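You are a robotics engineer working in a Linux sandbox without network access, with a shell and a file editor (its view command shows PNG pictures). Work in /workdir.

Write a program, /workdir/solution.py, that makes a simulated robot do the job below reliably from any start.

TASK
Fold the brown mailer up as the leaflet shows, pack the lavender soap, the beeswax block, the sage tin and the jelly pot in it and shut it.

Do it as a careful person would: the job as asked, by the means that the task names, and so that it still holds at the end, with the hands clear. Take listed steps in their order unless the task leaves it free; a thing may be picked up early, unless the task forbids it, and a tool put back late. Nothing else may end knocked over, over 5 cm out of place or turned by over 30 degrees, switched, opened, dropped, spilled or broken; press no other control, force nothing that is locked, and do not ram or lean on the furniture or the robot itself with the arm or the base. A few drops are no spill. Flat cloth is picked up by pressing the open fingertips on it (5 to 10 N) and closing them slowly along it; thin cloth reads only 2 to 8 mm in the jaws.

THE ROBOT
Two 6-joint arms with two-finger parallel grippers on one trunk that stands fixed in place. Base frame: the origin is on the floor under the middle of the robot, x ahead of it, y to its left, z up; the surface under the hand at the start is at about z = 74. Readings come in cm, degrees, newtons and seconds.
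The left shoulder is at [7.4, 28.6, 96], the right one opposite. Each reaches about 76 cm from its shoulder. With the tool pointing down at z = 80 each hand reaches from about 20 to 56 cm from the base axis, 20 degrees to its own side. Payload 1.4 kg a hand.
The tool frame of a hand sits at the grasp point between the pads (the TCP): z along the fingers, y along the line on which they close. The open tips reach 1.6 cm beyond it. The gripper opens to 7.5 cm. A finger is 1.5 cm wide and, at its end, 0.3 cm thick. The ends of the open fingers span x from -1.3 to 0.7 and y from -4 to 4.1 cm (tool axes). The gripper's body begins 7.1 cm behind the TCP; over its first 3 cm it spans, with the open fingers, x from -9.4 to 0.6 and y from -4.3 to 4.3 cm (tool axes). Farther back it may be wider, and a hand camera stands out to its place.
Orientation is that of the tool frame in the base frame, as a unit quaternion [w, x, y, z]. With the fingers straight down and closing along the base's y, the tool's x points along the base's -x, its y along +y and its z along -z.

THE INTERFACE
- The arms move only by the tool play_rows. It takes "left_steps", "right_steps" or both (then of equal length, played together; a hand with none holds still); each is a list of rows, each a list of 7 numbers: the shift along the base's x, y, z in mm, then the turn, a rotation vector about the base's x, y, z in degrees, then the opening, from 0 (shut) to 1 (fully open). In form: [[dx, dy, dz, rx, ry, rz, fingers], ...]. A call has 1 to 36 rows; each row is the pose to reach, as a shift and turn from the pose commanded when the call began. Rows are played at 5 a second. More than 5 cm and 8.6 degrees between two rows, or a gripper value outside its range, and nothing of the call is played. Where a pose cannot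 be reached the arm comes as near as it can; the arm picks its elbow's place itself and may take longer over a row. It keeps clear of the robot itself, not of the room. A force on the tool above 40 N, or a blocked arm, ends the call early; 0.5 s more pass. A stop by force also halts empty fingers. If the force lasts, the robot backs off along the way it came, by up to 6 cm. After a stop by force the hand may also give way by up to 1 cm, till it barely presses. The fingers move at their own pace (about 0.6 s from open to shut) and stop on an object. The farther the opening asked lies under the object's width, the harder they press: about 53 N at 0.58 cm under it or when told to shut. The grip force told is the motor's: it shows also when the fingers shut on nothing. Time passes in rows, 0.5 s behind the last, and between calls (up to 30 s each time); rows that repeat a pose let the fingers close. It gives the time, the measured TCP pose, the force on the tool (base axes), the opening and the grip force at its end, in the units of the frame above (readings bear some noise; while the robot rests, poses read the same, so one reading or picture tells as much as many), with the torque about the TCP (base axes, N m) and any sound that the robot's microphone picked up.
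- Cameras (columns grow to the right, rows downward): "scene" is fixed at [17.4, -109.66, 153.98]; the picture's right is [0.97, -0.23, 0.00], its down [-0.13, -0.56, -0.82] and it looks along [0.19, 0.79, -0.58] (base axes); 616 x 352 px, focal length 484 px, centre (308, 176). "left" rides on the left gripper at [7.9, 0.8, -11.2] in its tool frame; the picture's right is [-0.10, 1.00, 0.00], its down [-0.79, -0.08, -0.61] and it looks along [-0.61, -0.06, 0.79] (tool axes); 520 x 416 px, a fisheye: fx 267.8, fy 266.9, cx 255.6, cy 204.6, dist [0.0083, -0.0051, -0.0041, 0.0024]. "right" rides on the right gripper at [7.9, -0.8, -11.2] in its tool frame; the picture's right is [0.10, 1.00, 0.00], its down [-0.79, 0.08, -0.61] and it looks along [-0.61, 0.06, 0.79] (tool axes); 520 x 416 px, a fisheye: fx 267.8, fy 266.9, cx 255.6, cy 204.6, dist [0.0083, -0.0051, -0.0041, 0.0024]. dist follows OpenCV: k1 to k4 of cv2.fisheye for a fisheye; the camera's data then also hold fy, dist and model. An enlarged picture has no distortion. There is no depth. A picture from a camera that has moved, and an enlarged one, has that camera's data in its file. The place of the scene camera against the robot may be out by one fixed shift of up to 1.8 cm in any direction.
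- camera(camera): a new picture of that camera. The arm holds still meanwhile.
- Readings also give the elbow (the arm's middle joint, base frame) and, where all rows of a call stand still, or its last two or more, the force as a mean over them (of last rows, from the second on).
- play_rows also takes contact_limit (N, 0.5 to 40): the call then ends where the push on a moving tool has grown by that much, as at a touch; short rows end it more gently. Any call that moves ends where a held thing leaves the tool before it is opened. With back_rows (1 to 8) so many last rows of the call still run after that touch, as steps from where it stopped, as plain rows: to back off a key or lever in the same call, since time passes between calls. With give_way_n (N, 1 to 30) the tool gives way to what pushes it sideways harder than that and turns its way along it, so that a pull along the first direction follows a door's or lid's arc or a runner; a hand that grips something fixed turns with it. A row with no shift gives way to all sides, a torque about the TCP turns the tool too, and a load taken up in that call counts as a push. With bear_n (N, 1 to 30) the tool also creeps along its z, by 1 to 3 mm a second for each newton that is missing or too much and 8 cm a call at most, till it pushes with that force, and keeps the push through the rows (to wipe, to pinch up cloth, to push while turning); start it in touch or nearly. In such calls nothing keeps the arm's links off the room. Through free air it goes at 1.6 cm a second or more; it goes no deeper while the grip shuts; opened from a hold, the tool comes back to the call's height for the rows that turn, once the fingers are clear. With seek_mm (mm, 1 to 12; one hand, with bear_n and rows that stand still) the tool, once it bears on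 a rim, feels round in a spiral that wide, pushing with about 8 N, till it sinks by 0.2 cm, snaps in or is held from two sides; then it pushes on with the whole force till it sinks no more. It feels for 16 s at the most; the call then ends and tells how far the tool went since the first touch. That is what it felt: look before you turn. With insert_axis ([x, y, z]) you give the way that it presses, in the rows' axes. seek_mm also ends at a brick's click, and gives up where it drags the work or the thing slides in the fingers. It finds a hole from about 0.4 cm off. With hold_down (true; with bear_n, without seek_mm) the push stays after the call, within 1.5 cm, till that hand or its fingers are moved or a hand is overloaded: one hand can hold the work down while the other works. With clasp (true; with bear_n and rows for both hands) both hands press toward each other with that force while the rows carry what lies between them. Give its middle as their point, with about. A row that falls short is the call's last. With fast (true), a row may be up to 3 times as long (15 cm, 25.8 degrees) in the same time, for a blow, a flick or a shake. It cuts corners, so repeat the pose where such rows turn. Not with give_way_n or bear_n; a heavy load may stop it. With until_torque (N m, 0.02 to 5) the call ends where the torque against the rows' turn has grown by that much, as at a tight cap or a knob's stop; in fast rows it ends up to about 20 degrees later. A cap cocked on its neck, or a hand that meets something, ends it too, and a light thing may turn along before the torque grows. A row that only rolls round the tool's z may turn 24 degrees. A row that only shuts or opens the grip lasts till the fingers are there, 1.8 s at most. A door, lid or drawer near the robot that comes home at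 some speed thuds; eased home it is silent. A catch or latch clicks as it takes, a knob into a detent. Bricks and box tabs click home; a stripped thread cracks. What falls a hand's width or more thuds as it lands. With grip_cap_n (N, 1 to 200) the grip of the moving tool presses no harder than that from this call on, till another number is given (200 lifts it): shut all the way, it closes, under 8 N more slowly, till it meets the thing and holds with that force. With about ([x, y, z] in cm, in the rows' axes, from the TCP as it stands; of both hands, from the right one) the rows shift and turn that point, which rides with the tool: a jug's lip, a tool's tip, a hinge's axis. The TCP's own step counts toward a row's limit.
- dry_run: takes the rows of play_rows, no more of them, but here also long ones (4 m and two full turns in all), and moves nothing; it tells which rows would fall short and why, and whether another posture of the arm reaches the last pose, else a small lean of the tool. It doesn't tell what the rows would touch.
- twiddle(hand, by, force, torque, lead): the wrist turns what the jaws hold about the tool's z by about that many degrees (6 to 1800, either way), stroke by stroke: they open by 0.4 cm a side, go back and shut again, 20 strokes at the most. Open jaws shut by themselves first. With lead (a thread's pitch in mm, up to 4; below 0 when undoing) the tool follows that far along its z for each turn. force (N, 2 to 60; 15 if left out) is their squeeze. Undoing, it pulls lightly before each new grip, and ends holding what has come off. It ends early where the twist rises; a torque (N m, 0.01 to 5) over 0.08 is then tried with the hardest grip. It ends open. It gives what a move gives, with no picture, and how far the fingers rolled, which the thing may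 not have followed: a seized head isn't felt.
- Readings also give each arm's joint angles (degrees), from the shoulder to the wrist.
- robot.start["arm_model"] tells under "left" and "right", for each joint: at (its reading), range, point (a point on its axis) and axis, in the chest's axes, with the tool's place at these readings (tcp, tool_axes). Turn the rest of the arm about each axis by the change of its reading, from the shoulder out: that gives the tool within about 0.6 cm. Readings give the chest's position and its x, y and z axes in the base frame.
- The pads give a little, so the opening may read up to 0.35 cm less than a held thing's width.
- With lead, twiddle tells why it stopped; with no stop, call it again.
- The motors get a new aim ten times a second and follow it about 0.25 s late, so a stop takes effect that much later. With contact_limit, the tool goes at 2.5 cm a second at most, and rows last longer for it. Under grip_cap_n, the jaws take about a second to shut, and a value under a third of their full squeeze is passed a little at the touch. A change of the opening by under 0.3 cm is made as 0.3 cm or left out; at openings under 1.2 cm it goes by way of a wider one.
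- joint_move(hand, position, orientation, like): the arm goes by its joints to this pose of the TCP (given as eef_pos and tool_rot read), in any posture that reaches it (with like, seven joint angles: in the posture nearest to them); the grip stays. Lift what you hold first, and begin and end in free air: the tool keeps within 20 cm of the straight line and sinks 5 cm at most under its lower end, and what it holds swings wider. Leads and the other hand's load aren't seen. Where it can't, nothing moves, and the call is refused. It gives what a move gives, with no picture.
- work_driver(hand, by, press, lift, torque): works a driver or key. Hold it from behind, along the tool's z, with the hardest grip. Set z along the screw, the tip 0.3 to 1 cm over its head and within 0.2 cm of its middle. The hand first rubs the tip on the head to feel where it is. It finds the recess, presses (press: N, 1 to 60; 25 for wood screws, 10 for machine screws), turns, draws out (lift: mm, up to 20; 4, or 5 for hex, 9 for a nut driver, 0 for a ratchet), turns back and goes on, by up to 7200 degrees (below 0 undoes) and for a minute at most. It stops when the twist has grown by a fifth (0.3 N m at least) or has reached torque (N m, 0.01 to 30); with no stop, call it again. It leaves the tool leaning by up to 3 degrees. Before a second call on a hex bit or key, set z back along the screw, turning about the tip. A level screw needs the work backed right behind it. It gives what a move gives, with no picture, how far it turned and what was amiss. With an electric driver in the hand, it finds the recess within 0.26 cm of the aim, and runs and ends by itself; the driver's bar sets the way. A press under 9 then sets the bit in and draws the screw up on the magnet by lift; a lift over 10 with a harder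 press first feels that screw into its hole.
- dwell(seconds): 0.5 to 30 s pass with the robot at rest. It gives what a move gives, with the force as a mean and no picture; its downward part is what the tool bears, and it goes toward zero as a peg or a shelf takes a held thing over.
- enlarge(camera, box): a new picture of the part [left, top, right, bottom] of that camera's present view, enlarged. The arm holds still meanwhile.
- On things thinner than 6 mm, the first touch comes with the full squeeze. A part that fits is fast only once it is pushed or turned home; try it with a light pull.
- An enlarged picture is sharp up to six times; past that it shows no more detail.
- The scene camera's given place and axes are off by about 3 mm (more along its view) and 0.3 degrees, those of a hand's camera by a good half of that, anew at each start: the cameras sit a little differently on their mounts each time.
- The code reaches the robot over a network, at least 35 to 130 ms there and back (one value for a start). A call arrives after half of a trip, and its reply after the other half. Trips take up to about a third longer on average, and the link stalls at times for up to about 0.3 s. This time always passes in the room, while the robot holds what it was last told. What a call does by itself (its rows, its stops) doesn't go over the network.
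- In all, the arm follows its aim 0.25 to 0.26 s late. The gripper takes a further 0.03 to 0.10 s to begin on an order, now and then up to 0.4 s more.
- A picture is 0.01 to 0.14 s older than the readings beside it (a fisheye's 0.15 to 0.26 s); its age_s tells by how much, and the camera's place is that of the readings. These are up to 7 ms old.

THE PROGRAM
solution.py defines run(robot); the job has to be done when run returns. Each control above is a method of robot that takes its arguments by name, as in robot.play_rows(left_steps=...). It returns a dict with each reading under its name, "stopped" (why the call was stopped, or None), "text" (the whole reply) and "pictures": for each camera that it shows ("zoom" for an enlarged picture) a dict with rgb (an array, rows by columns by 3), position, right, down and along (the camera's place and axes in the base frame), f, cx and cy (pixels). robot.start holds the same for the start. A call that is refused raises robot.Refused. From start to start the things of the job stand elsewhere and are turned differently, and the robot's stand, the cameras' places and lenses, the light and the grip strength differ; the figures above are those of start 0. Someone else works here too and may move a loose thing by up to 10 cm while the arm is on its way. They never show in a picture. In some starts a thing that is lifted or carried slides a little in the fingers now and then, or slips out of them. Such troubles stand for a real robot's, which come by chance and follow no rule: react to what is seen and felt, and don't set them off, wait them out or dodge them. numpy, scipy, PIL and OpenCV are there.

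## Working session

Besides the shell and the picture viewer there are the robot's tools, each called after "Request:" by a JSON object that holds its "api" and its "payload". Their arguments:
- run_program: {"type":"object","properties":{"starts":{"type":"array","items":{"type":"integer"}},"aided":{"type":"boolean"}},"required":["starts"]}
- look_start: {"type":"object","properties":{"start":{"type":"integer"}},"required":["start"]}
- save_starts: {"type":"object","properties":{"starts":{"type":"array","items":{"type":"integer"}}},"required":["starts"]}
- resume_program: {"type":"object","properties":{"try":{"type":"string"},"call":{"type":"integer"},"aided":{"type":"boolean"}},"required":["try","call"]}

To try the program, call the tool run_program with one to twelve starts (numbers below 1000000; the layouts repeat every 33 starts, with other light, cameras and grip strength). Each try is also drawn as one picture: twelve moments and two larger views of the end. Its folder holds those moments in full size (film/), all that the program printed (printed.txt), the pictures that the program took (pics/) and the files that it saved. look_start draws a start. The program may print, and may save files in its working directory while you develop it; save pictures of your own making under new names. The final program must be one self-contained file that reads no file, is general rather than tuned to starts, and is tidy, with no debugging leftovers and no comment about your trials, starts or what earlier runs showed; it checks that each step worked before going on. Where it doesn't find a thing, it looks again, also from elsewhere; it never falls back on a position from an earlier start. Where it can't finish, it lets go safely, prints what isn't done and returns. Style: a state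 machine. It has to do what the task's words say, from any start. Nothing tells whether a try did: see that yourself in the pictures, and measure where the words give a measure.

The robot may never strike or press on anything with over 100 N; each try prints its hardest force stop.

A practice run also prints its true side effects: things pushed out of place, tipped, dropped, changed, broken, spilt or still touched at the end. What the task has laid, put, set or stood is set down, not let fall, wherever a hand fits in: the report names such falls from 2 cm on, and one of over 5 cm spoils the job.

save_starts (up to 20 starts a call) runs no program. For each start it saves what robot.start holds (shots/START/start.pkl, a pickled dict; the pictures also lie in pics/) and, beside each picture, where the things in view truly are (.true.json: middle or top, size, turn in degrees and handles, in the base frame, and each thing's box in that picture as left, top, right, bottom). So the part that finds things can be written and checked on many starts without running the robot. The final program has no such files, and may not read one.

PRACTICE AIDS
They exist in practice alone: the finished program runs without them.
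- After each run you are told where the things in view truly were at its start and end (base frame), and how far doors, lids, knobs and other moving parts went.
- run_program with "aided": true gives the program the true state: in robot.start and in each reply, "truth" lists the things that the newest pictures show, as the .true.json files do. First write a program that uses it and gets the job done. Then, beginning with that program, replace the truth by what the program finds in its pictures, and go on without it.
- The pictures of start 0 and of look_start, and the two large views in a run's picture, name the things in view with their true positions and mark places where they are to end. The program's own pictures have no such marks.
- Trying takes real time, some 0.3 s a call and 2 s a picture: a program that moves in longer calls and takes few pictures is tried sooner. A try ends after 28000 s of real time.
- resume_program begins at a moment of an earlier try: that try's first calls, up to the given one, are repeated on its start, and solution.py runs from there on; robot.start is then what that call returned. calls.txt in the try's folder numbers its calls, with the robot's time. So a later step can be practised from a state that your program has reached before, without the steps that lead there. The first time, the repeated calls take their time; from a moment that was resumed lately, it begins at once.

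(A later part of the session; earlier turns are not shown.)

```bash
cd /workdir/dev && cat src/a_geom.py src/b_kin.py
```

```text
import itertools
import re
from functools import partial

import numpy as np
import cv2
from scipy.spatial import cKDTree
from scipy.spatial.distance import cdist
from scipy.spatial.transform import Rotation as Rot

TABLE = 74.0
CARD = 0.28
X, Y, Z = np.eye(3)


# ---------------------------------------------------------------- poses

def unit(v):
    v = np.asarray(v, float)
    return v / np.linalg.norm(v)


def turn(axis, degrees):
    return cv2.Rodrigues(unit(axis) * np.radians(degrees))[0]


def turns(axis, degrees):
    return Rot.from_rotvec(np.radians(degrees)[:, None] * axis)


def angle_about(axis, a, b):
    """Degrees about a unit axis from the direction a to the direction b."""
    return np.degrees(np.arctan2(np.cross(a, b) @ axis, (a * b).sum(axis=-1) - (a @ axis) * (b @ axis)))


def rotvec(R):
    return Rot.from_matrix(R).as_rotvec()


def pose(R=None, p=(0, 0, 0)):
    T = np.eye(4)
    if R is not None:
        T[:3, :3] = R
    T[:3, 3] = p
    return T


def inverse(T):
    return pose(T[:3, :3].T, -T[:3, :3].T @ T[:3, 3])


def apply(T, points):
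    return np.asarray(points, float) @ T[:3, :3].T + T[:3, 3]


def about(point, axis, degrees):
    R = turn(axis, degrees)
    return pose(R, np.asarray(point, float) - R @ point)


def twist(x):
    """Pose from a shift (cm) and a rotation vector (radians)."""
    return pose(cv2.Rodrigues(np.asarray(x[3:6], float))[0], x[:3])


def untwist(T):
    return np.r_[T[:3, 3], rotvec(T[:3, :3])]


def blend(A, B, s):
    R = cv2.Rodrigues(s * rotvec(B[:3, :3] @ A[:3, :3].T))[0] @ A[:3, :3]
    return pose(R, A[:3, 3] + s * (B[:3, 3] - A[:3, 3]))


def gap(A, B):
    """Distance (cm) and angle (degrees) between two poses."""
    return (np.linalg.norm(A[:3, 3] - B[:3, 3]),
            np.degrees(np.linalg.norm(rotvec(B[:3, :3] @ A[:3, :3].T))))


def flat_pose(x, y, yaw, z=TABLE):
    return pose(turn(Z, yaw), (x, y, z))


def yaw_of(T):
    return np.degrees(np.arctan2(T[1, 0], T[0, 0]))


def heading(degrees):
    return np.array([np.cos(np.radians(degrees)), np.sin(np.radians(degrees)), 0.0])


def shifted(T, shift):
    return pose(p=shift) @ T


def wrap(degrees, period=360.0):
    return (degrees + period / 2) % period - period / 2


# ---------------------------------------------------------------- the mailer
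# Mailer frame: origin under the middle of the floor, x towards the lid, y to
# the left. Every panel is given as it lies in the flat blank.

def mirrored(half):
    return half + [(u, -v) for u, v in reversed(half)]


def make_panels():
    """name: (parent, point on the crease, axis of the fold, outline)."""
    panels = {
        'floor': (None, (0, 0), X, mirrored([(-6.15, 9.83), (6.15, 9.83)])),
        'front': ('floor', (-6.15, 0), Y, mirrored([(-11.35, .3), (-11.7, .8), (-12.38, 1.05), (-12.38, 9.5), (-6.15, 9.5)])),
        'back': ('floor', (6.15, 0), -Y, mirrored([(6.15, 9.5), (12.42, 9.5)])),
        'lid': ('back', (12.42, 0), -Y, mirrored([(12.42, 8.72), (24.38, 8.72)])),
        'tuck': ('lid', (24.38, 0), -Y, mirrored([(24.38, 8.15), (27.7, 8.15), (28.75, 7.85), (29.55, 7.05), (29.85, 6.0)])),
    }
    ear = [(12.2, 9.5), (12.0, 12.75), (10.63, 15.2), (6.9, 15.2), (6.48, 14.75), (6.48, 9.5)]
    wing = [(12.65, 8.72), (12.8, 9.4), (13.2, 10.4), (14.1, 11.55), (15.3, 12.55), (17.7, 14.0), (21.75, 14.0), (23.6, 8.72)]
    inner = [(-5.85, 16.81), (-5.55, 22.87), (-4.4, 22.87), (-4.2, 23.17), (-2.2, 23.17), (-2.0, 22.87),
             (2.0, 22.87), (2.2, 23.17), (4.2, 23.17), (4.4, 22.87), (5.55, 22.87), (5.85, 16.81)]
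    for side, s in (('L', 1), ('R', -1)):
        for name, parent, crease, outline in (
                ('outer' + side, 'floor', 9.83, [(-6.25, 9.83), (-6.25, 16.12), (6.25, 16.12), (6.25, 9.83)]),
                ('top' + side, 'outer' + side, 16.12, [(-5.87, 16.12), (-5.87, 16.81), (5.87, 16.81), (5.87, 16.12)]),
                ('inner' + side, 'top' + side, 16.81, inner),
                ('frontear' + side, 'front', 9.5, [(-u, v) for u, v in ear]),
                ('backear' + side, 'back', 9.5, ear),
                ('wing' + side, 'lid', 8.72, wing)):
            panels[name] = (parent, (0, s * crease), s * X, [(u, s * v) for u, v in outline])
    return {name: (parent, np.array([*crease, CARD / 2]), axis, np.array(outline, float))
            for name, (parent, crease, axis, outline) in panels.items()}


PANELS = make_panels()
NAMES = list(PANELS)


def panel_poses(angles):
    """For each panel, the pose that carries it from the flat blank to its folded place."""
    poses = {}
    for name, (parent, crease, axis, _) in PANELS.items():
        poses[name] = np.eye(4) if parent is None else poses[parent] @ about(crease, axis, angles.get(name, 0.0))
    return poses


def inside_outline(outline, points):
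    a, b = outline, np.roll(outline, -1, axis=0)
    u, v = points[:, :1], points[:, 1:2]
    spans = (a[:, 1] > v) != (b[:, 1] > v)
    slope = (b[:, 0] - a[:, 0]) / np.where(b[:, 1] == a[:, 1], 1.0, b[:, 1] - a[:, 1])
    return (spans & (u < a[:, 0] + (v - a[:, 1]) * slope)).sum(axis=1) % 2 == 1


# ---------------------------------------------------------------- cameras

class View:
    """One picture with its lens and its place as the robot reads it."""

    def __init__(self, picture):
        self.rgb = np.asarray(picture['rgb'])
        self.height, self.width = self.rgb.shape[:2]
        self.f = np.array([picture['f'], picture.get('fy', picture['f'])], float)
        self.centre = np.array([picture['cx'], picture['cy']], float)
        self.dist = np.array(picture['dist'], float) if picture.get('model') == 'fisheye' else None
        axes = np.array([picture['right'], picture['down'], picture['along']], float).T
        self.read_pose = pose(Rot.from_matrix(axes).as_matrix(), picture['position'])

    def bent(self, theta):
        k, t = self.dist, theta * theta
        return theta * (1 + t * (k[0] + t * (k[1] + t * (k[2] + t * k[3]))))

    def project(self, P):
        """Pixels of points given in the camera's frame."""
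        if self.dist is None:
            return self.centre + self.f * P[..., :2] / np.maximum(P[..., 2:], 1e-3)
        r = np.maximum(np.hypot(P[..., 0], P[..., 1]), 1e-9)
        return self.centre + self.f * P[..., :2] * (self.bent(np.arctan2(r, P[..., 2])) / r)[..., None]

    def rays(self, pixels):
        q = (np.asarray(pixels, float) - self.centre) / self.f
        if self.dist is None:
            d = np.concatenate([q, np.ones(q.shape[:-1] + (1,))], axis=-1)
            return d / np.linalg.norm(d, axis=-1, keepdims=True)
        r = np.maximum(np.hypot(q[..., 0], q[..., 1]), 1e-9)
        theta = np.array(r)
        for _ in range(5):
            theta += r - self.bent(theta)
        return np.concatenate([q * (np.sin(theta) / r)[..., None], np.cos(theta)[..., None]], axis=-1)


# ---------------------------------------------------------------- arms

class Chain:
    """Kinematics of one arm, from the model that the robot tells."""

    def __init__(self, model, chest):
        used = [i for i, a in enumerate(model['axis']) if np.linalg.norm(a) > 0.5]
        self.used = used
        self.at = np.array(model['at'], float)[used]
        self.range = np.array(model['range'], float)[used]
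        self.points = apply(chest, np.array(model['point'], float)[used])
        self.axes = np.array([unit(model['axis'][i]) for i in used]) @ chest[:3, :3].T
        self.tool = chest @ pose(Rot.from_matrix(np.array(model['tool_axes']).T).as_matrix(), model['tcp'])

    def forward(self, q):
        """Tool pose, and a point and the direction of each joint's axis."""
        T, points, axes = np.eye(4), [], []
        for point, axis, angle in zip(self.points, self.axes, q - self.at):
            points.append(apply(T, point))
            axes.append(T[:3, :3] @ axis)
            T = T @ about(point, axis, angle)
        return T @ self.tool, np.array(points), np.array(axes)

    def forward_many(self, Q):
        """The same for many postures at once."""
        R, p, points, axes = np.tile(np.eye(3), (len(Q), 1, 1)), np.zeros((len(Q), 3)), [], []
        for point, axis, angles in zip(self.points, self.axes, np.radians(Q - self.at).T):
            points.append(R @ point + p)
            axes.append(R @ axis)
            R = R @ Rot.from_rotvec(angles[:, None] * axis).as_matrix()
            p = points[-1] - R @ point
        return R @ self.tool[:3, :3], R @ self.tool[:3, 3] + p, np.stack(points, 1), np.stack(axes, 1)

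    def jacobian(self, q):
        T, points, axes = self.forward(q)
        return T, np.vstack([np.cross(axes, T[:3, 3] - points).T, axes.T])

    def room(self, Q):
        """How far (degrees) the joints stay from their ends."""
        return np.minimum(Q - self.range[:, 0], self.range[:, 1] - Q).min(axis=-1)

    def postures(self, poses):
        """Joint angles for many tool poses at once, in closed form, and which of the poses are near enough."""
        foot, shoulder, elbow, wrist = self.points[:4]
        swing, pitch, _, _, nod, roll = self.axes
        centre = self.points[5] + roll * ((self.points[4] - self.points[5]) @ roll)
        motion = Rot.from_matrix(poses[:, :3, :3] @ self.tool[:3, :3].T)
        goal = poses[:, :3, 3] + motion.apply(centre - self.tool[:3, 3])
        swung = angle_about(swing, centre - foot, goal - foot)
        goal, motion = foot + turns(swing, -swung).apply(goal - foot), turns(swing, -swung) * motion
        pitched = angle_about(pitch, roll, motion.apply(roll))
        reach = goal - turns(pitch, pitched).apply(centre - wrist) - shoulder
        motion = turns(pitch, -pitched) * motion
        upper, fore = elbow - shoulder, wrist - elbow
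        cosine = ((reach ** 2).sum(axis=1) - upper @ upper - fore @ fore) / (2 * np.linalg.norm(upper) * np.linalg.norm(fore))
        bend = angle_about(pitch, upper, fore)
        bent = np.sign(bend) * np.degrees(np.arccos(np.clip(cosine, -1, 1))) - bend
        raised = angle_about(pitch, upper + turns(pitch, bent).apply(fore), reach)
        nodded = angle_about(nod, roll, motion.apply(roll))
        rolled = angle_about(roll, nod, (turns(nod, -nodded) * motion).apply(nod))
        Q = self.at + np.c_[swung, np.c_[raised, bent, pitched - raised - bent] * np.sign(self.axes[1:4] @ pitch), nodded, rolled]
        middle = self.range.mean(axis=1)
        return middle + wrap(Q - middle), np.abs(cosine) < 0.998

    def solve(self, goal, q=None):
        """Joint angles for a tool pose, and how far (degrees) they stay from their ends; below 0 if out of reach."""
        q = self.postures(goal[None])[0][0] if q is None else np.array(q, float)
        for _ in range(40):
            T, J = self.jacobian(q)
            miss = np.r_[goal[:3, 3] - T[:3, 3], 20 * rotvec(goal[:3, :3] @ T[:3, :3].T)]
            if np.linalg.norm(miss) < 0.02:
                return q, self.room(q)
            J[3:] *= 20
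            step = np.degrees(np.linalg.solve(J.T @ J + 2.0 * np.eye(6), J.T @ miss))
            q = q + step * min(1.0, 25 / np.abs(step).max())
            q[5] = wrap(q[5])
        return q, -90.0


def make_chains(start):
    chest = pose(np.array(start['chest axes'], float).T, start['chest position'])
    return {side: Chain(start['arm_model'][side], chest) for side in ('left', 'right')}
```

```bash
cd /workdir/dev && cat src/c_fit.py src/d_world.py
```

```text
# ---------------------------------------------------------------- fitting the mailer to a picture

def make_edge_samples(step=0.45):
    """Points along the panels' outlines: panel, place in the blank, outward direction, panel beyond a crease."""
    index, places, outward = [], [], []
    for i, name in enumerate(NAMES):
        outline = PANELS[name][3]
        for a, b in zip(outline, np.roll(outline, -1, axis=0)):
            length = np.linalg.norm(b - a)
            if length < 0.7:
                continue
            n = np.array([b[1] - a[1], a[0] - b[0]]) / length
            if inside_outline(outline, ((a + b) / 2 + 0.02 * n)[None])[0]:
                n = -n
            for s in (np.arange(round(length / step)) + 0.5) / round(length / step):
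                index.append(i)
                places.append(a + s * (b - a))
                outward.append(n)
    index, places, outward = np.array(index), np.array(places), np.array(outward)
    beyond = np.full(len(index), -1)
    for i, name in enumerate(NAMES):
        beyond[inside_outline(PANELS[name][3], places + 0.05 * outward)] = i
    return index, np.c_[places, np.full(len(index), CARD / 2)], np.c_[outward, np.zeros(len(index))], beyond


EDGE_PANEL, EDGE_PLACE, EDGE_OUT, EDGE_BEYOND = make_edge_samples()


def first_hit(poses, origin, targets):
    """For rays from origin through targets: the nearest panel met, and where (1 = at the target)."""
    best, which = np.full(len(targets), np.inf), np.full(len(targets), -1)
    for i, name in enumerate(NAMES):
        back = inverse(poses[name])
        o = apply(back, origin)
        d = apply(back, targets) - o
        face = CARD if o[2] > CARD / 2 else 0.0
        s = (face - o[2]) / np.where(np.abs(d[:, 2]) < 1e-9, 1e-9, d[:, 2])
        hit = (s > 0) & (s < best)
        hit[hit] = inside_outline(PANELS[name][3], o[:2] + s[hit, None] * d[hit, :2])
        best[hit], which[hit] = s[hit], i
    return which, best


ANCESTORS = np.zeros((len(NAMES), len(NAMES)), bool)
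for _i, _name in enumerate(NAMES):
    if PANELS[_name][0] is not None:
        ANCESTORS[_i] = ANCESTORS[NAMES.index(PANELS[_name][0])]
        ANCESTORS[_i, _i] = True


def dots(a, b):
    return np.einsum('ni,ni->n', a, b)


def subset(edges, which):
    return {key: values[which] for key, values in edges.items()}


def sample(image, pixels):
    pixels = np.asarray(pixels, np.float32)
    return cv2.remap(image, pixels[..., 0], pixels[..., 1], cv2.INTER_LINEAR, borderMode=cv2.BORDER_REPLICATE)


def ramp(values, low, high):
    return np.clip((values - low) / (high - low), 0, 1)


def prepare(view):
    """Brightness, brownness and greenness of each pixel against the table's, and where the picture shows the robot or nothing."""
    rgb = cv2.GaussianBlur(view.rgb.astype(np.float32), (0, 0), 0.7) + 10
    red, green, blue = np.moveaxis(np.log(rgb), 2, 0)
    light, brown = np.log(rgb.mean(axis=2)), red - blue
    bright = np.percentile(light, 85)
    lit = light > bright - 0.45
    white = np.percentile(brown[lit], 10)
    dark = ((light < bright - 0.75) & (brown < white + 0.2)) | (light < bright - 1.7)
    dark = cv2.morphologyEx(dark.astype(np.uint8), cv2.MORPH_OPEN, np.ones((5, 5), np.uint8))
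    dark[[0, -1], :] = dark[:, [0, -1]] = 1
    view.hidden = cv2.dilate(dark, np.ones((5, 5), np.uint8))
    view.features = np.dstack([light, brown, view.hidden.astype(np.float32)])
    colours = np.dstack([light, brown, green - (red + blue) / 2])
    view.colours = colours - np.median(colours[lit & (brown < np.percentile(brown[lit], 3) + 0.08)], axis=0)
    light, brown, green = np.moveaxis(cv2.GaussianBlur(view.colours, (0, 0), 1.2), 2, 0)
    plain = ramp(np.abs(green - 0.12 * brown), 0.08, 0.04) * (1 - view.hidden)
    tan = ramp(brown + 0.25 * light, 0.14, 0.28)
    view.bare = plain * (1 - tan) * ramp(light, -0.85, -0.55)
    view.card = plain * tan * ramp(brown, 1.1, 0.9) * ramp(light, -1.6, -1.2)


def visible_edges(view, camera, angles):
    """The mailer's edges that a camera (its pose in the mailer's frame) should see."""
    poses = panel_poses(angles)
    all_poses = np.array([poses[n] for n in NAMES])
    T = all_poses[EDGE_PANEL]
    eye = camera[:3, 3]
    middle = np.einsum('nij,nj->ni', T[:, :3, :3], EDGE_PLACE) + T[:, :3, 3]
    out = np.einsum('nij,nj->ni', T[:, :3, :3], EDGE_OUT)
    sight = eye - middle
    sight /= np.linalg.norm(sight, axis=1, keepdims=True)
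    facing = dots(T[:, :3, 2], sight)
    face = T[:, :3, 2] * np.sign(facing)[:, None]
    crease = EDGE_BEYOND >= 0
    bent = dots(T[:, :3, 2], all_poses[EDGE_BEYOND, :3, 2]) < 0.9
    cut_seen = (dots(out, sight) > 0) & ~crease
    P = middle + face * np.where(cut_seen, -CARD / 2, CARD / 2)[:, None] - out * (crease & (facing > 0))[:, None] * CARD / 2
    to_camera = inverse(camera)
    Pc = apply(to_camera, P)
    pixel = view.project(Pc)
    i = np.flatnonzero((pixel > 3).all(axis=1) & (pixel < (view.width - 4, view.height - 4)).all(axis=1)
                       & (Pc[:, 2] > 1) & (np.abs(facing) > 0.07) & (bent | ~crease))
    own, _ = first_hit(poses, eye, middle[i] + face[i] * CARD / 2 - 0.2 * out[i])
    i = i[own == EDGE_PANEL[i]]
    tangent = view.project(apply(to_camera, P[i] + 0.05 * np.cross(face[i], out[i]))) - pixel[i]
    normal = np.c_[tangent[:, 1], -tangent[:, 0]] / np.linalg.norm(tangent, axis=1, keepdims=True)
    normal *= np.sign(dots(normal, view.project(apply(to_camera, P[i] + 0.05 * out[i])) - pixel[i]))[:, None]
    behind, depth = first_hit(poses, eye, apply(camera, view.rays(pixel[i] + 4 * normal)))
    step = np.abs(dots(all_poses[behind, :3, 2], face[i])) < 0.9
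    step |= ~crease[i] & (depth - np.linalg.norm(Pc[i], axis=1) > 1.5)
    edges = dict(panel=EDGE_PANEL[i], point=Pc[i], pixel=pixel[i], normal=normal, outline=behind < 0)
    return subset(edges, (behind < 0) | step)


def edge_slopes(view, camera, angles, edges):
    """Pixels by which each edge moves with the camera's pose and with the fold angles."""
    shifts = np.stack([view.project(edges['point'] + 0.01 * e) - edges['pixel'] for e in np.eye(3)], axis=2) / 0.01
    slope = np.einsum('ni,nij->nj', edges['normal'], shifts)
    poses, by_angle = panel_poses(angles), np.zeros((len(slope), len(NAMES)))
    for k, name in enumerate(NAMES):
        T = inverse(camera) @ poses[name]
        motion = np.cross(T[:3, :3] @ PANELS[name][2], edges['point'] - apply(T, PANELS[name][1]))
        by_angle[:, k] = ANCESTORS[edges['panel'], k] * dots(slope, motion) * np.pi / 180
    return np.c_[-slope, np.cross(slope, edges['point'])], by_angle


def edge_strength(view, edges, reach):
    """How much the picture looks like each edge, at each whole pixel across it."""
    if not len(edges['pixel']):
        return np.zeros((0, 2 * reach + 1))
    offsets = np.arange(-reach - 3, reach + 4)
    line = edges['pixel'][:, None] + offsets[None, :, None] * edges['normal'][:, None]
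    side = np.c_[edges['normal'][:, 1], -edges['normal'][:, 0]][:, None]
    profile = sum(sample(view.features, line + k * side) for k in (-1.5, 0, 1.5)) / 3
    fall = (profile[:, 1:-5] + profile[:, 2:-4] - profile[:, 4:-2] - profile[:, 5:-1]) / 2
    strength = np.where(edges['outline'][:, None], fall[..., 1] - 0.5 * fall[..., 0],
                        0.8 * np.abs(fall[..., 0]) + 0.4 * np.abs(fall[..., 1]))
    hidden = (profile[:, 1:-5, 2] + profile[:, 5:-1, 2]) > 0
    return np.where(hidden, 0.0, np.maximum(strength, 1e-3))


def trust_in(strength):
    return ramp(strength, 0.06, 0.18)


def agreement(view, camera, angles, reach=2):
    """Edges that the picture bears out count for a shape; those that it does not, against."""
    edges = visible_edges(view, camera, angles)
    s = edge_strength(view, edges, reach)
    found = trust_in((s * (1 - 0.04 * np.arange(-reach, reach + 1) ** 2)).max(axis=1, initial=0))
    return ((found - np.where(edges['outline'], 0.45, 0.3)) * (s.min(axis=1, initial=1) > 0)).sum()


def best_camera_shift(view, edges, covariance):
    """The change of the camera's pose, drawn from its covariance, that best lays the outline on the picture."""
    random = np.random.default_rng(0)
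    edges = subset(edges, slice(None, None, 1 + len(edges['pixel']) // 150))
    root, best = np.linalg.cholesky(covariance + 1e-9 * np.eye(6)), np.zeros((1, 6))
    for count, scale, blur in ((1500, 1.2, 5.0), (800, 0.4, 3.5), (500, 0.15, 2.0)):
        soft = cv2.GaussianBlur(view.features, (0, 0), blur)
        draws = np.vstack([best, best[random.integers(len(best), size=count)] + scale * random.normal(size=(count, 6))])
        shifts = draws @ root.T
        pixels = view.project(np.einsum('kni,kij->knj', edges['point'] - shifts[:, None, :3], Rot.from_rotvec(shifts[:, 3:]).as_matrix()))
        inner, outer = [sample(soft, pixels + k * 1.5 * blur * edges['normal']) for k in (-1, 1)]
        score = (np.clip(inner[..., 1] - outer[..., 1], -0.3, 0.3) * (inner[..., 2] + outer[..., 2] < 0.4)).sum(axis=1)
        best = draws[np.argsort(0.15 * (draws ** 2).sum(axis=1) - score)[:12]]
    return root @ best[0]


def make_rims(step=3.0):
    """The panels' outlines, with points enough to bend in a fisheye picture."""
    rims = {}
    for name, (_, _, _, outline) in PANELS.items():
        points = [np.linspace(a, b, 1 + int(np.linalg.norm(b - a) / step), endpoint=False) for a, b in zip(outline, np.roll(outline, -1, axis=0))]
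        rims[name] = np.insert(np.vstack(points), 2, CARD / 2, axis=1)
    return rims


RIMS = make_rims()


def search_mailer(sights, angles, guess, shift, degrees):
    """The pose on the table, this near a guess, at which the mailer's silhouette covers card and is ringed by
    none in these (view, camera pose) pairs."""
    poses = panel_poses(angles)
    points = np.vstack([apply(poses[name], RIMS[name]) for name in NAMES])
    ends = np.cumsum([len(RIMS[name]) for name in NAMES])[:-1]
    maps = [cv2.resize(view.card - view.bare, None, fx=0.25, fy=0.25, interpolation=cv2.INTER_AREA) for view, _ in sights]

    def cover(x):
        total = 0.0
        for (view, camera), card in zip(sights, maps):
            mask = np.zeros(card.shape, np.uint8)
            for rim in np.split((4 * view.project(apply(inverse(camera) @ flat_pose(*x), points)) - 6).astype(np.int32), ends):
                cv2.fillPoly(mask, [rim], 1, shift=4)
            total += card[mask > 0].sum() - 1.5 * card[cv2.dilate(mask, np.ones((7, 7), np.uint8)) > mask].sum()
        return total

    centre = np.r_[guess[:2, 3], yaw_of(guess)]
    axes = [c + np.linspace(-reach, reach, 1 + 2 * round(reach / step)) for c, reach, step in zip(centre, (shift, shift, degrees), (5, 5, 15))]
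    found = []
    for x in sorted(itertools.product(*axes), key=cover)[-8:]:
        for step in (2.5, 2.5, 1.2, 1.2, 0.6, 0.6, 0.3):
            for move in step * np.diag([1, 1, 3]):
                x = max((x + k * move for k in (0, 1, -1)), key=cover)
        found.append(x)
    return flat_pose(*max(found, key=cover))


# ---------------------------------------------------------------- what the robot believes

SIDES = ('left', 'right')
SIGN = {'left': 1, 'right': -1}
OTHER = {'left': 'right', 'right': 'left'}
OFFSET_SPREAD = np.array([0.6, 1.5, 2.5, 3.5, 2.0, 2.5])
PLAY_SPREAD = np.array([0.15, 0.3, 0.4, 0.55, 0.4, 0.75])
JOINT_FRICTION = np.array([0.18, 1.1, 0.7, 0.8, 0.7, 0.95])
JOINT_STIFFNESS = np.array([80.0, 80, 80, 10, 10, 10])
FOUND = 0.4
BOX, FOLDS = slice(36, 42), slice(42, 42 + len(NAMES))


def read_pose(reply, side):
    w, x, y, z = reply[side + '_tool_rot']
    return pose(Rot.from_quat([x, y, z, w]).as_matrix(), reply[side + '_eef_pos'])


class Belief:
    """Kalman estimate of each arm's errors (joint offsets, foot, tool, play in the
    gears), of the mailer's pose and of its fold angles."""

    def __init__(self, chains):
        self.chains = chains
        self.box = flat_pose(38, 0, 0)
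        self.x = np.zeros(FOLDS.stop)
        arm = np.r_[OFFSET_SPREAD, [1.2] * 3, [0.3] * 3, PLAY_SPREAD]
        self.P = np.diag(np.r_[arm, arm, 20, 20, 0.02, 0.001, 0.001, 1.0, [0.2] * len(NAMES)] ** 2)
        for side in SIDES:
            q, _ = chains[side].solve(pose(turn(Z, -30 * SIGN[side]) @ np.diag([-1.0, 1, -1]), (35, 12 * SIGN[side], 85)))
            J = self.arm_jacobian(side, q, self.tool(side, q)[:3, 3])[:3]
            self.P = np.linalg.inv(np.linalg.inv(self.P) + J.T @ J / 0.6 ** 2)

    def copy(self):
        other = object.__new__(Belief)
        other.chains, other.box, other.x, other.P = self.chains, self.box.copy(), self.x.copy(), self.P.copy()
        return other

    def errors(self, side):
        x = self.x[18 * SIDES.index(side):]
        return x[:6] + x[12:18], x[6:9], x[9:12]

    def tool(self, side, q):
        """Where the tool truly is at these joint readings."""
        joints, foot, tip = self.errors(side)
        return pose(p=foot) @ self.chains[side].forward(q + joints)[0] @ pose(p=tip)

    def joints_for(self, side, T, near):
        joints, foot, tip = self.errors(side)
        chain = self.chains[side]
        q, room = chain.solve(pose(p=-foot) @ T @ pose(p=-tip), None if near is None else near + joints)
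        q = q - joints
        return q, room if room <= -90 else chain.room(q)

    def postures(self, side, poses):
        """The same for many poses at once."""
        joints, foot, tip = self.errors(side)
        chain = self.chains[side]
        Q, near = chain.postures(pose(p=-foot) @ poses @ pose(p=-tip))
        return Q - joints, np.where(near, chain.room(Q - joints), -90.0)

    def arm_jacobian(self, side, q, point):
        """Shift and turn (base axes) of a point on the hand for each entry of the state."""
        joints, foot, _ = self.errors(side)
        T, points, axes = self.chains[side].forward(q + joints)
        J, k = np.zeros((6, len(self.x))), 18 * SIDES.index(side)
        J[:, k:k + 6] = J[:, k + 12:k + 18] = np.vstack([np.cross(axes, point - foot - points).T, axes.T]) * np.pi / 180
        J[:3, k + 6:k + 9] = np.eye(3)
        J[:3, k + 9:k + 12] = T[:3, :3]
        return J

    def camera(self, side, q, mount):
        """A hand camera's pose in the mailer's frame, and how it changes with the state."""
        C = self.tool(side, q) @ mount
        J = self.arm_jacobian(side, q, C[:3, 3])
        axes = self.box[:3, :3]
        J[:3, 36:39] = -axes
        J[:3, 39:42] = -np.cross(axes.T, C[:3, 3] - self.box[:3, 3]).T
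        J[3:, 39:42] = -axes
        return inverse(self.box) @ C, np.vstack([C[:3, :3].T @ J[:3], C[:3, :3].T @ J[3:]])

    def shifted(self, dx):
        other = self.copy()
        other.x = self.x + dx
        other.x[BOX] = 0
        other.box = self.box @ twist(dx[BOX])
        return other

    def measured(self, row, miss, spread):
        gain = self.P @ row / (row @ self.P @ row + spread ** 2)
        other = self.shifted(gain * miss)
        other.P = self.P - np.outer(gain, row @ self.P)
        return other

    @property
    def angles(self):
        return dict(zip(NAMES, self.x[FOLDS]))

    @property
    def doubts(self):
        return dict(zip(NAMES, np.sqrt(np.diag(self.P)[FOLDS])))

    def reset(self, i, spread):
        self.P[i, :] = self.P[:, i] = 0
        self.P[i, i] = spread ** 2

    def expect(self, name, angle, spread):
        i = FOLDS.start + NAMES.index(name)
        self.x[i] = angle
        self.reset(i, spread)

    def loosen(self, names, spread):
        for name in names:
            self.expect(name, self.angles[name], max(spread, self.doubts[name]))

    def forget_place(self, shift, degrees):
        for i, spread in ((36, shift), (37, shift), (41, np.radians(degrees))):
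            self.reset(i, spread)

    def nudged(self, shift, degrees):
        """The mailer may have slid by about this much."""
        for i, spread in ((36, shift), (37, shift), (41, np.radians(degrees))):
            self.P[i, i] += spread ** 2

    def joints_moved(self, side, travel):
        """The play in a joint is taken up anew as it moves."""
        k = 18 * SIDES.index(side) + 12
        keep = np.ones(len(self.x))
        keep[k:k + 6] = np.exp(-np.abs(travel) / 6.0)
        self.x *= keep
        self.P = self.P * np.outer(keep, keep)
        self.P[range(k, k + 6), range(k, k + 6)] += (1 - keep[k:k + 6] ** 2) * PLAY_SPREAD ** 2


def refine(prior, dx, shot, panels, reaches):
    """Draws the belief onto the edges of these panels; gives the change, its information and each panel's share of matched edges."""
    view, dx = shot['view'], dx.copy()
    information = total = np.linalg.inv(prior.P)
    matched, seen = np.zeros(len(NAMES)), np.zeros(len(NAMES))
    for reach in reaches:
        now = prior.shifted(dx)
        camera, by_state = now.camera(shot['side'], shot['q'], shot['mount'])
        edges = visible_edges(view, camera, now.angles)
        edges = subset(edges, panels[edges['panel']] & (edges['outline'] | (reach <= 4)))
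        if len(edges['panel']) < 10:
            continue
        s = edge_strength(view, edges, reach)
        k = np.clip(s.argmax(axis=1), 1, 2 * reach - 1)
        n = np.arange(len(k))
        a, b, c = s[n, k - 1], s[n, k], s[n, k + 1]
        miss = k - reach + np.clip(0.5 * (a - c) / np.minimum(a - 2 * b + c, -1e-6), -1, 1)
        trust = trust_in(b) * (a > 0) * (c > 0)
        by_camera, by_angle = edge_slopes(view, camera, now.angles, edges)
        J = by_camera @ by_state
        J[:, FOLDS] = by_angle
        step = np.zeros(len(dx))
        for scale in (reach, reach / 2, reach / 4):
            w = trust / (1 + ((miss - J @ step) / max(scale, 0.8)) ** 2) ** 2 / np.where(edges['outline'], 4, 16)
            total = information + J.T @ (w[:, None] * J)
            step = np.linalg.solve(total, J.T @ (w * miss) - information @ dx)
        dx += step
        matched = np.bincount(edges['panel'], trust * (np.abs(miss - J @ step) < 1.8), len(NAMES))
        seen = np.bincount(edges['panel'], s[:, reach] > 0, len(NAMES))
    return dx, total, matched, seen


def observe(prior, shot):
    """The belief after one picture, and the share of the mailer's edges that it found (None where too few are in view)."""
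    view = shot['view']
    doubtful = np.sqrt(np.diag(prior.P)[FOLDS]) > 2.6
    sure = ~(ANCESTORS & doubtful).any(axis=1)
    dx = np.zeros(len(prior.x))
    camera, J = prior.camera(shot['side'], shot['q'], shot['mount'])
    edges = visible_edges(view, camera, prior.angles)
    edges = subset(edges, edges['outline'] & sure[edges['panel']])
    if len(edges['panel']) >= 15:
        S = J @ prior.P @ J.T
        by_camera, _ = edge_slopes(view, camera, prior.angles, edges)
        if np.median(dots(by_camera @ S, by_camera)) > 4.0 ** 2:
            dx = prior.P @ J.T @ np.linalg.solve(S + np.diag([1e-4] * 3 + [1e-6] * 3), best_camera_shift(view, edges, S))
        dx = refine(prior, dx, shot, sure, (8, 5, 3))[0]
    now = prior.shifted(dx)
    camera, angles = now.camera(shot['side'], shot['q'], shot['mount'])[0], now.angles
    for k in np.flatnonzero(doubtful):
        name, mean, doubt = NAMES[k], prior.angles[NAMES[k]], prior.doubts[NAMES[k]]
        offsets = np.arange(0, min(2.7 * doubt, 100), 1.5 if ANCESTORS[:, k].sum() > 3 else 3.0)
        offsets = [d for d in np.r_[offsets, -offsets[1:]] if -25 < mean + d < 185]
        angles[name] = mean + max(offsets, key=lambda d: agreement(view, camera, {**angles, name: mean + d}) - 0.7 * (d / doubt) ** 2)
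        dx[FOLDS.start + k] = angles[name] - mean
    panels = np.ones(len(NAMES), bool)
    for reaches in ((4, 3), (3, 3)):
        dx, total, matched, seen = refine(prior, dx, shot, panels, reaches)
        if reaches[0] == 4:
            share = matched.sum() / seen.sum() if seen.sum() >= 25 else None
            for k in np.flatnonzero(doubtful):
                if matched @ ANCESTORS[:, k] < 4 + 0.3 * seen @ ANCESTORS[:, k]:
                    panels &= ~ANCESTORS[:, k]
                    dx[FOLDS.start + k] = 0
    if share is None or share < FOUND:
        return prior, share
    result = prior.shifted(dx)
    result.P = np.linalg.inv(total)
    return result, share
```

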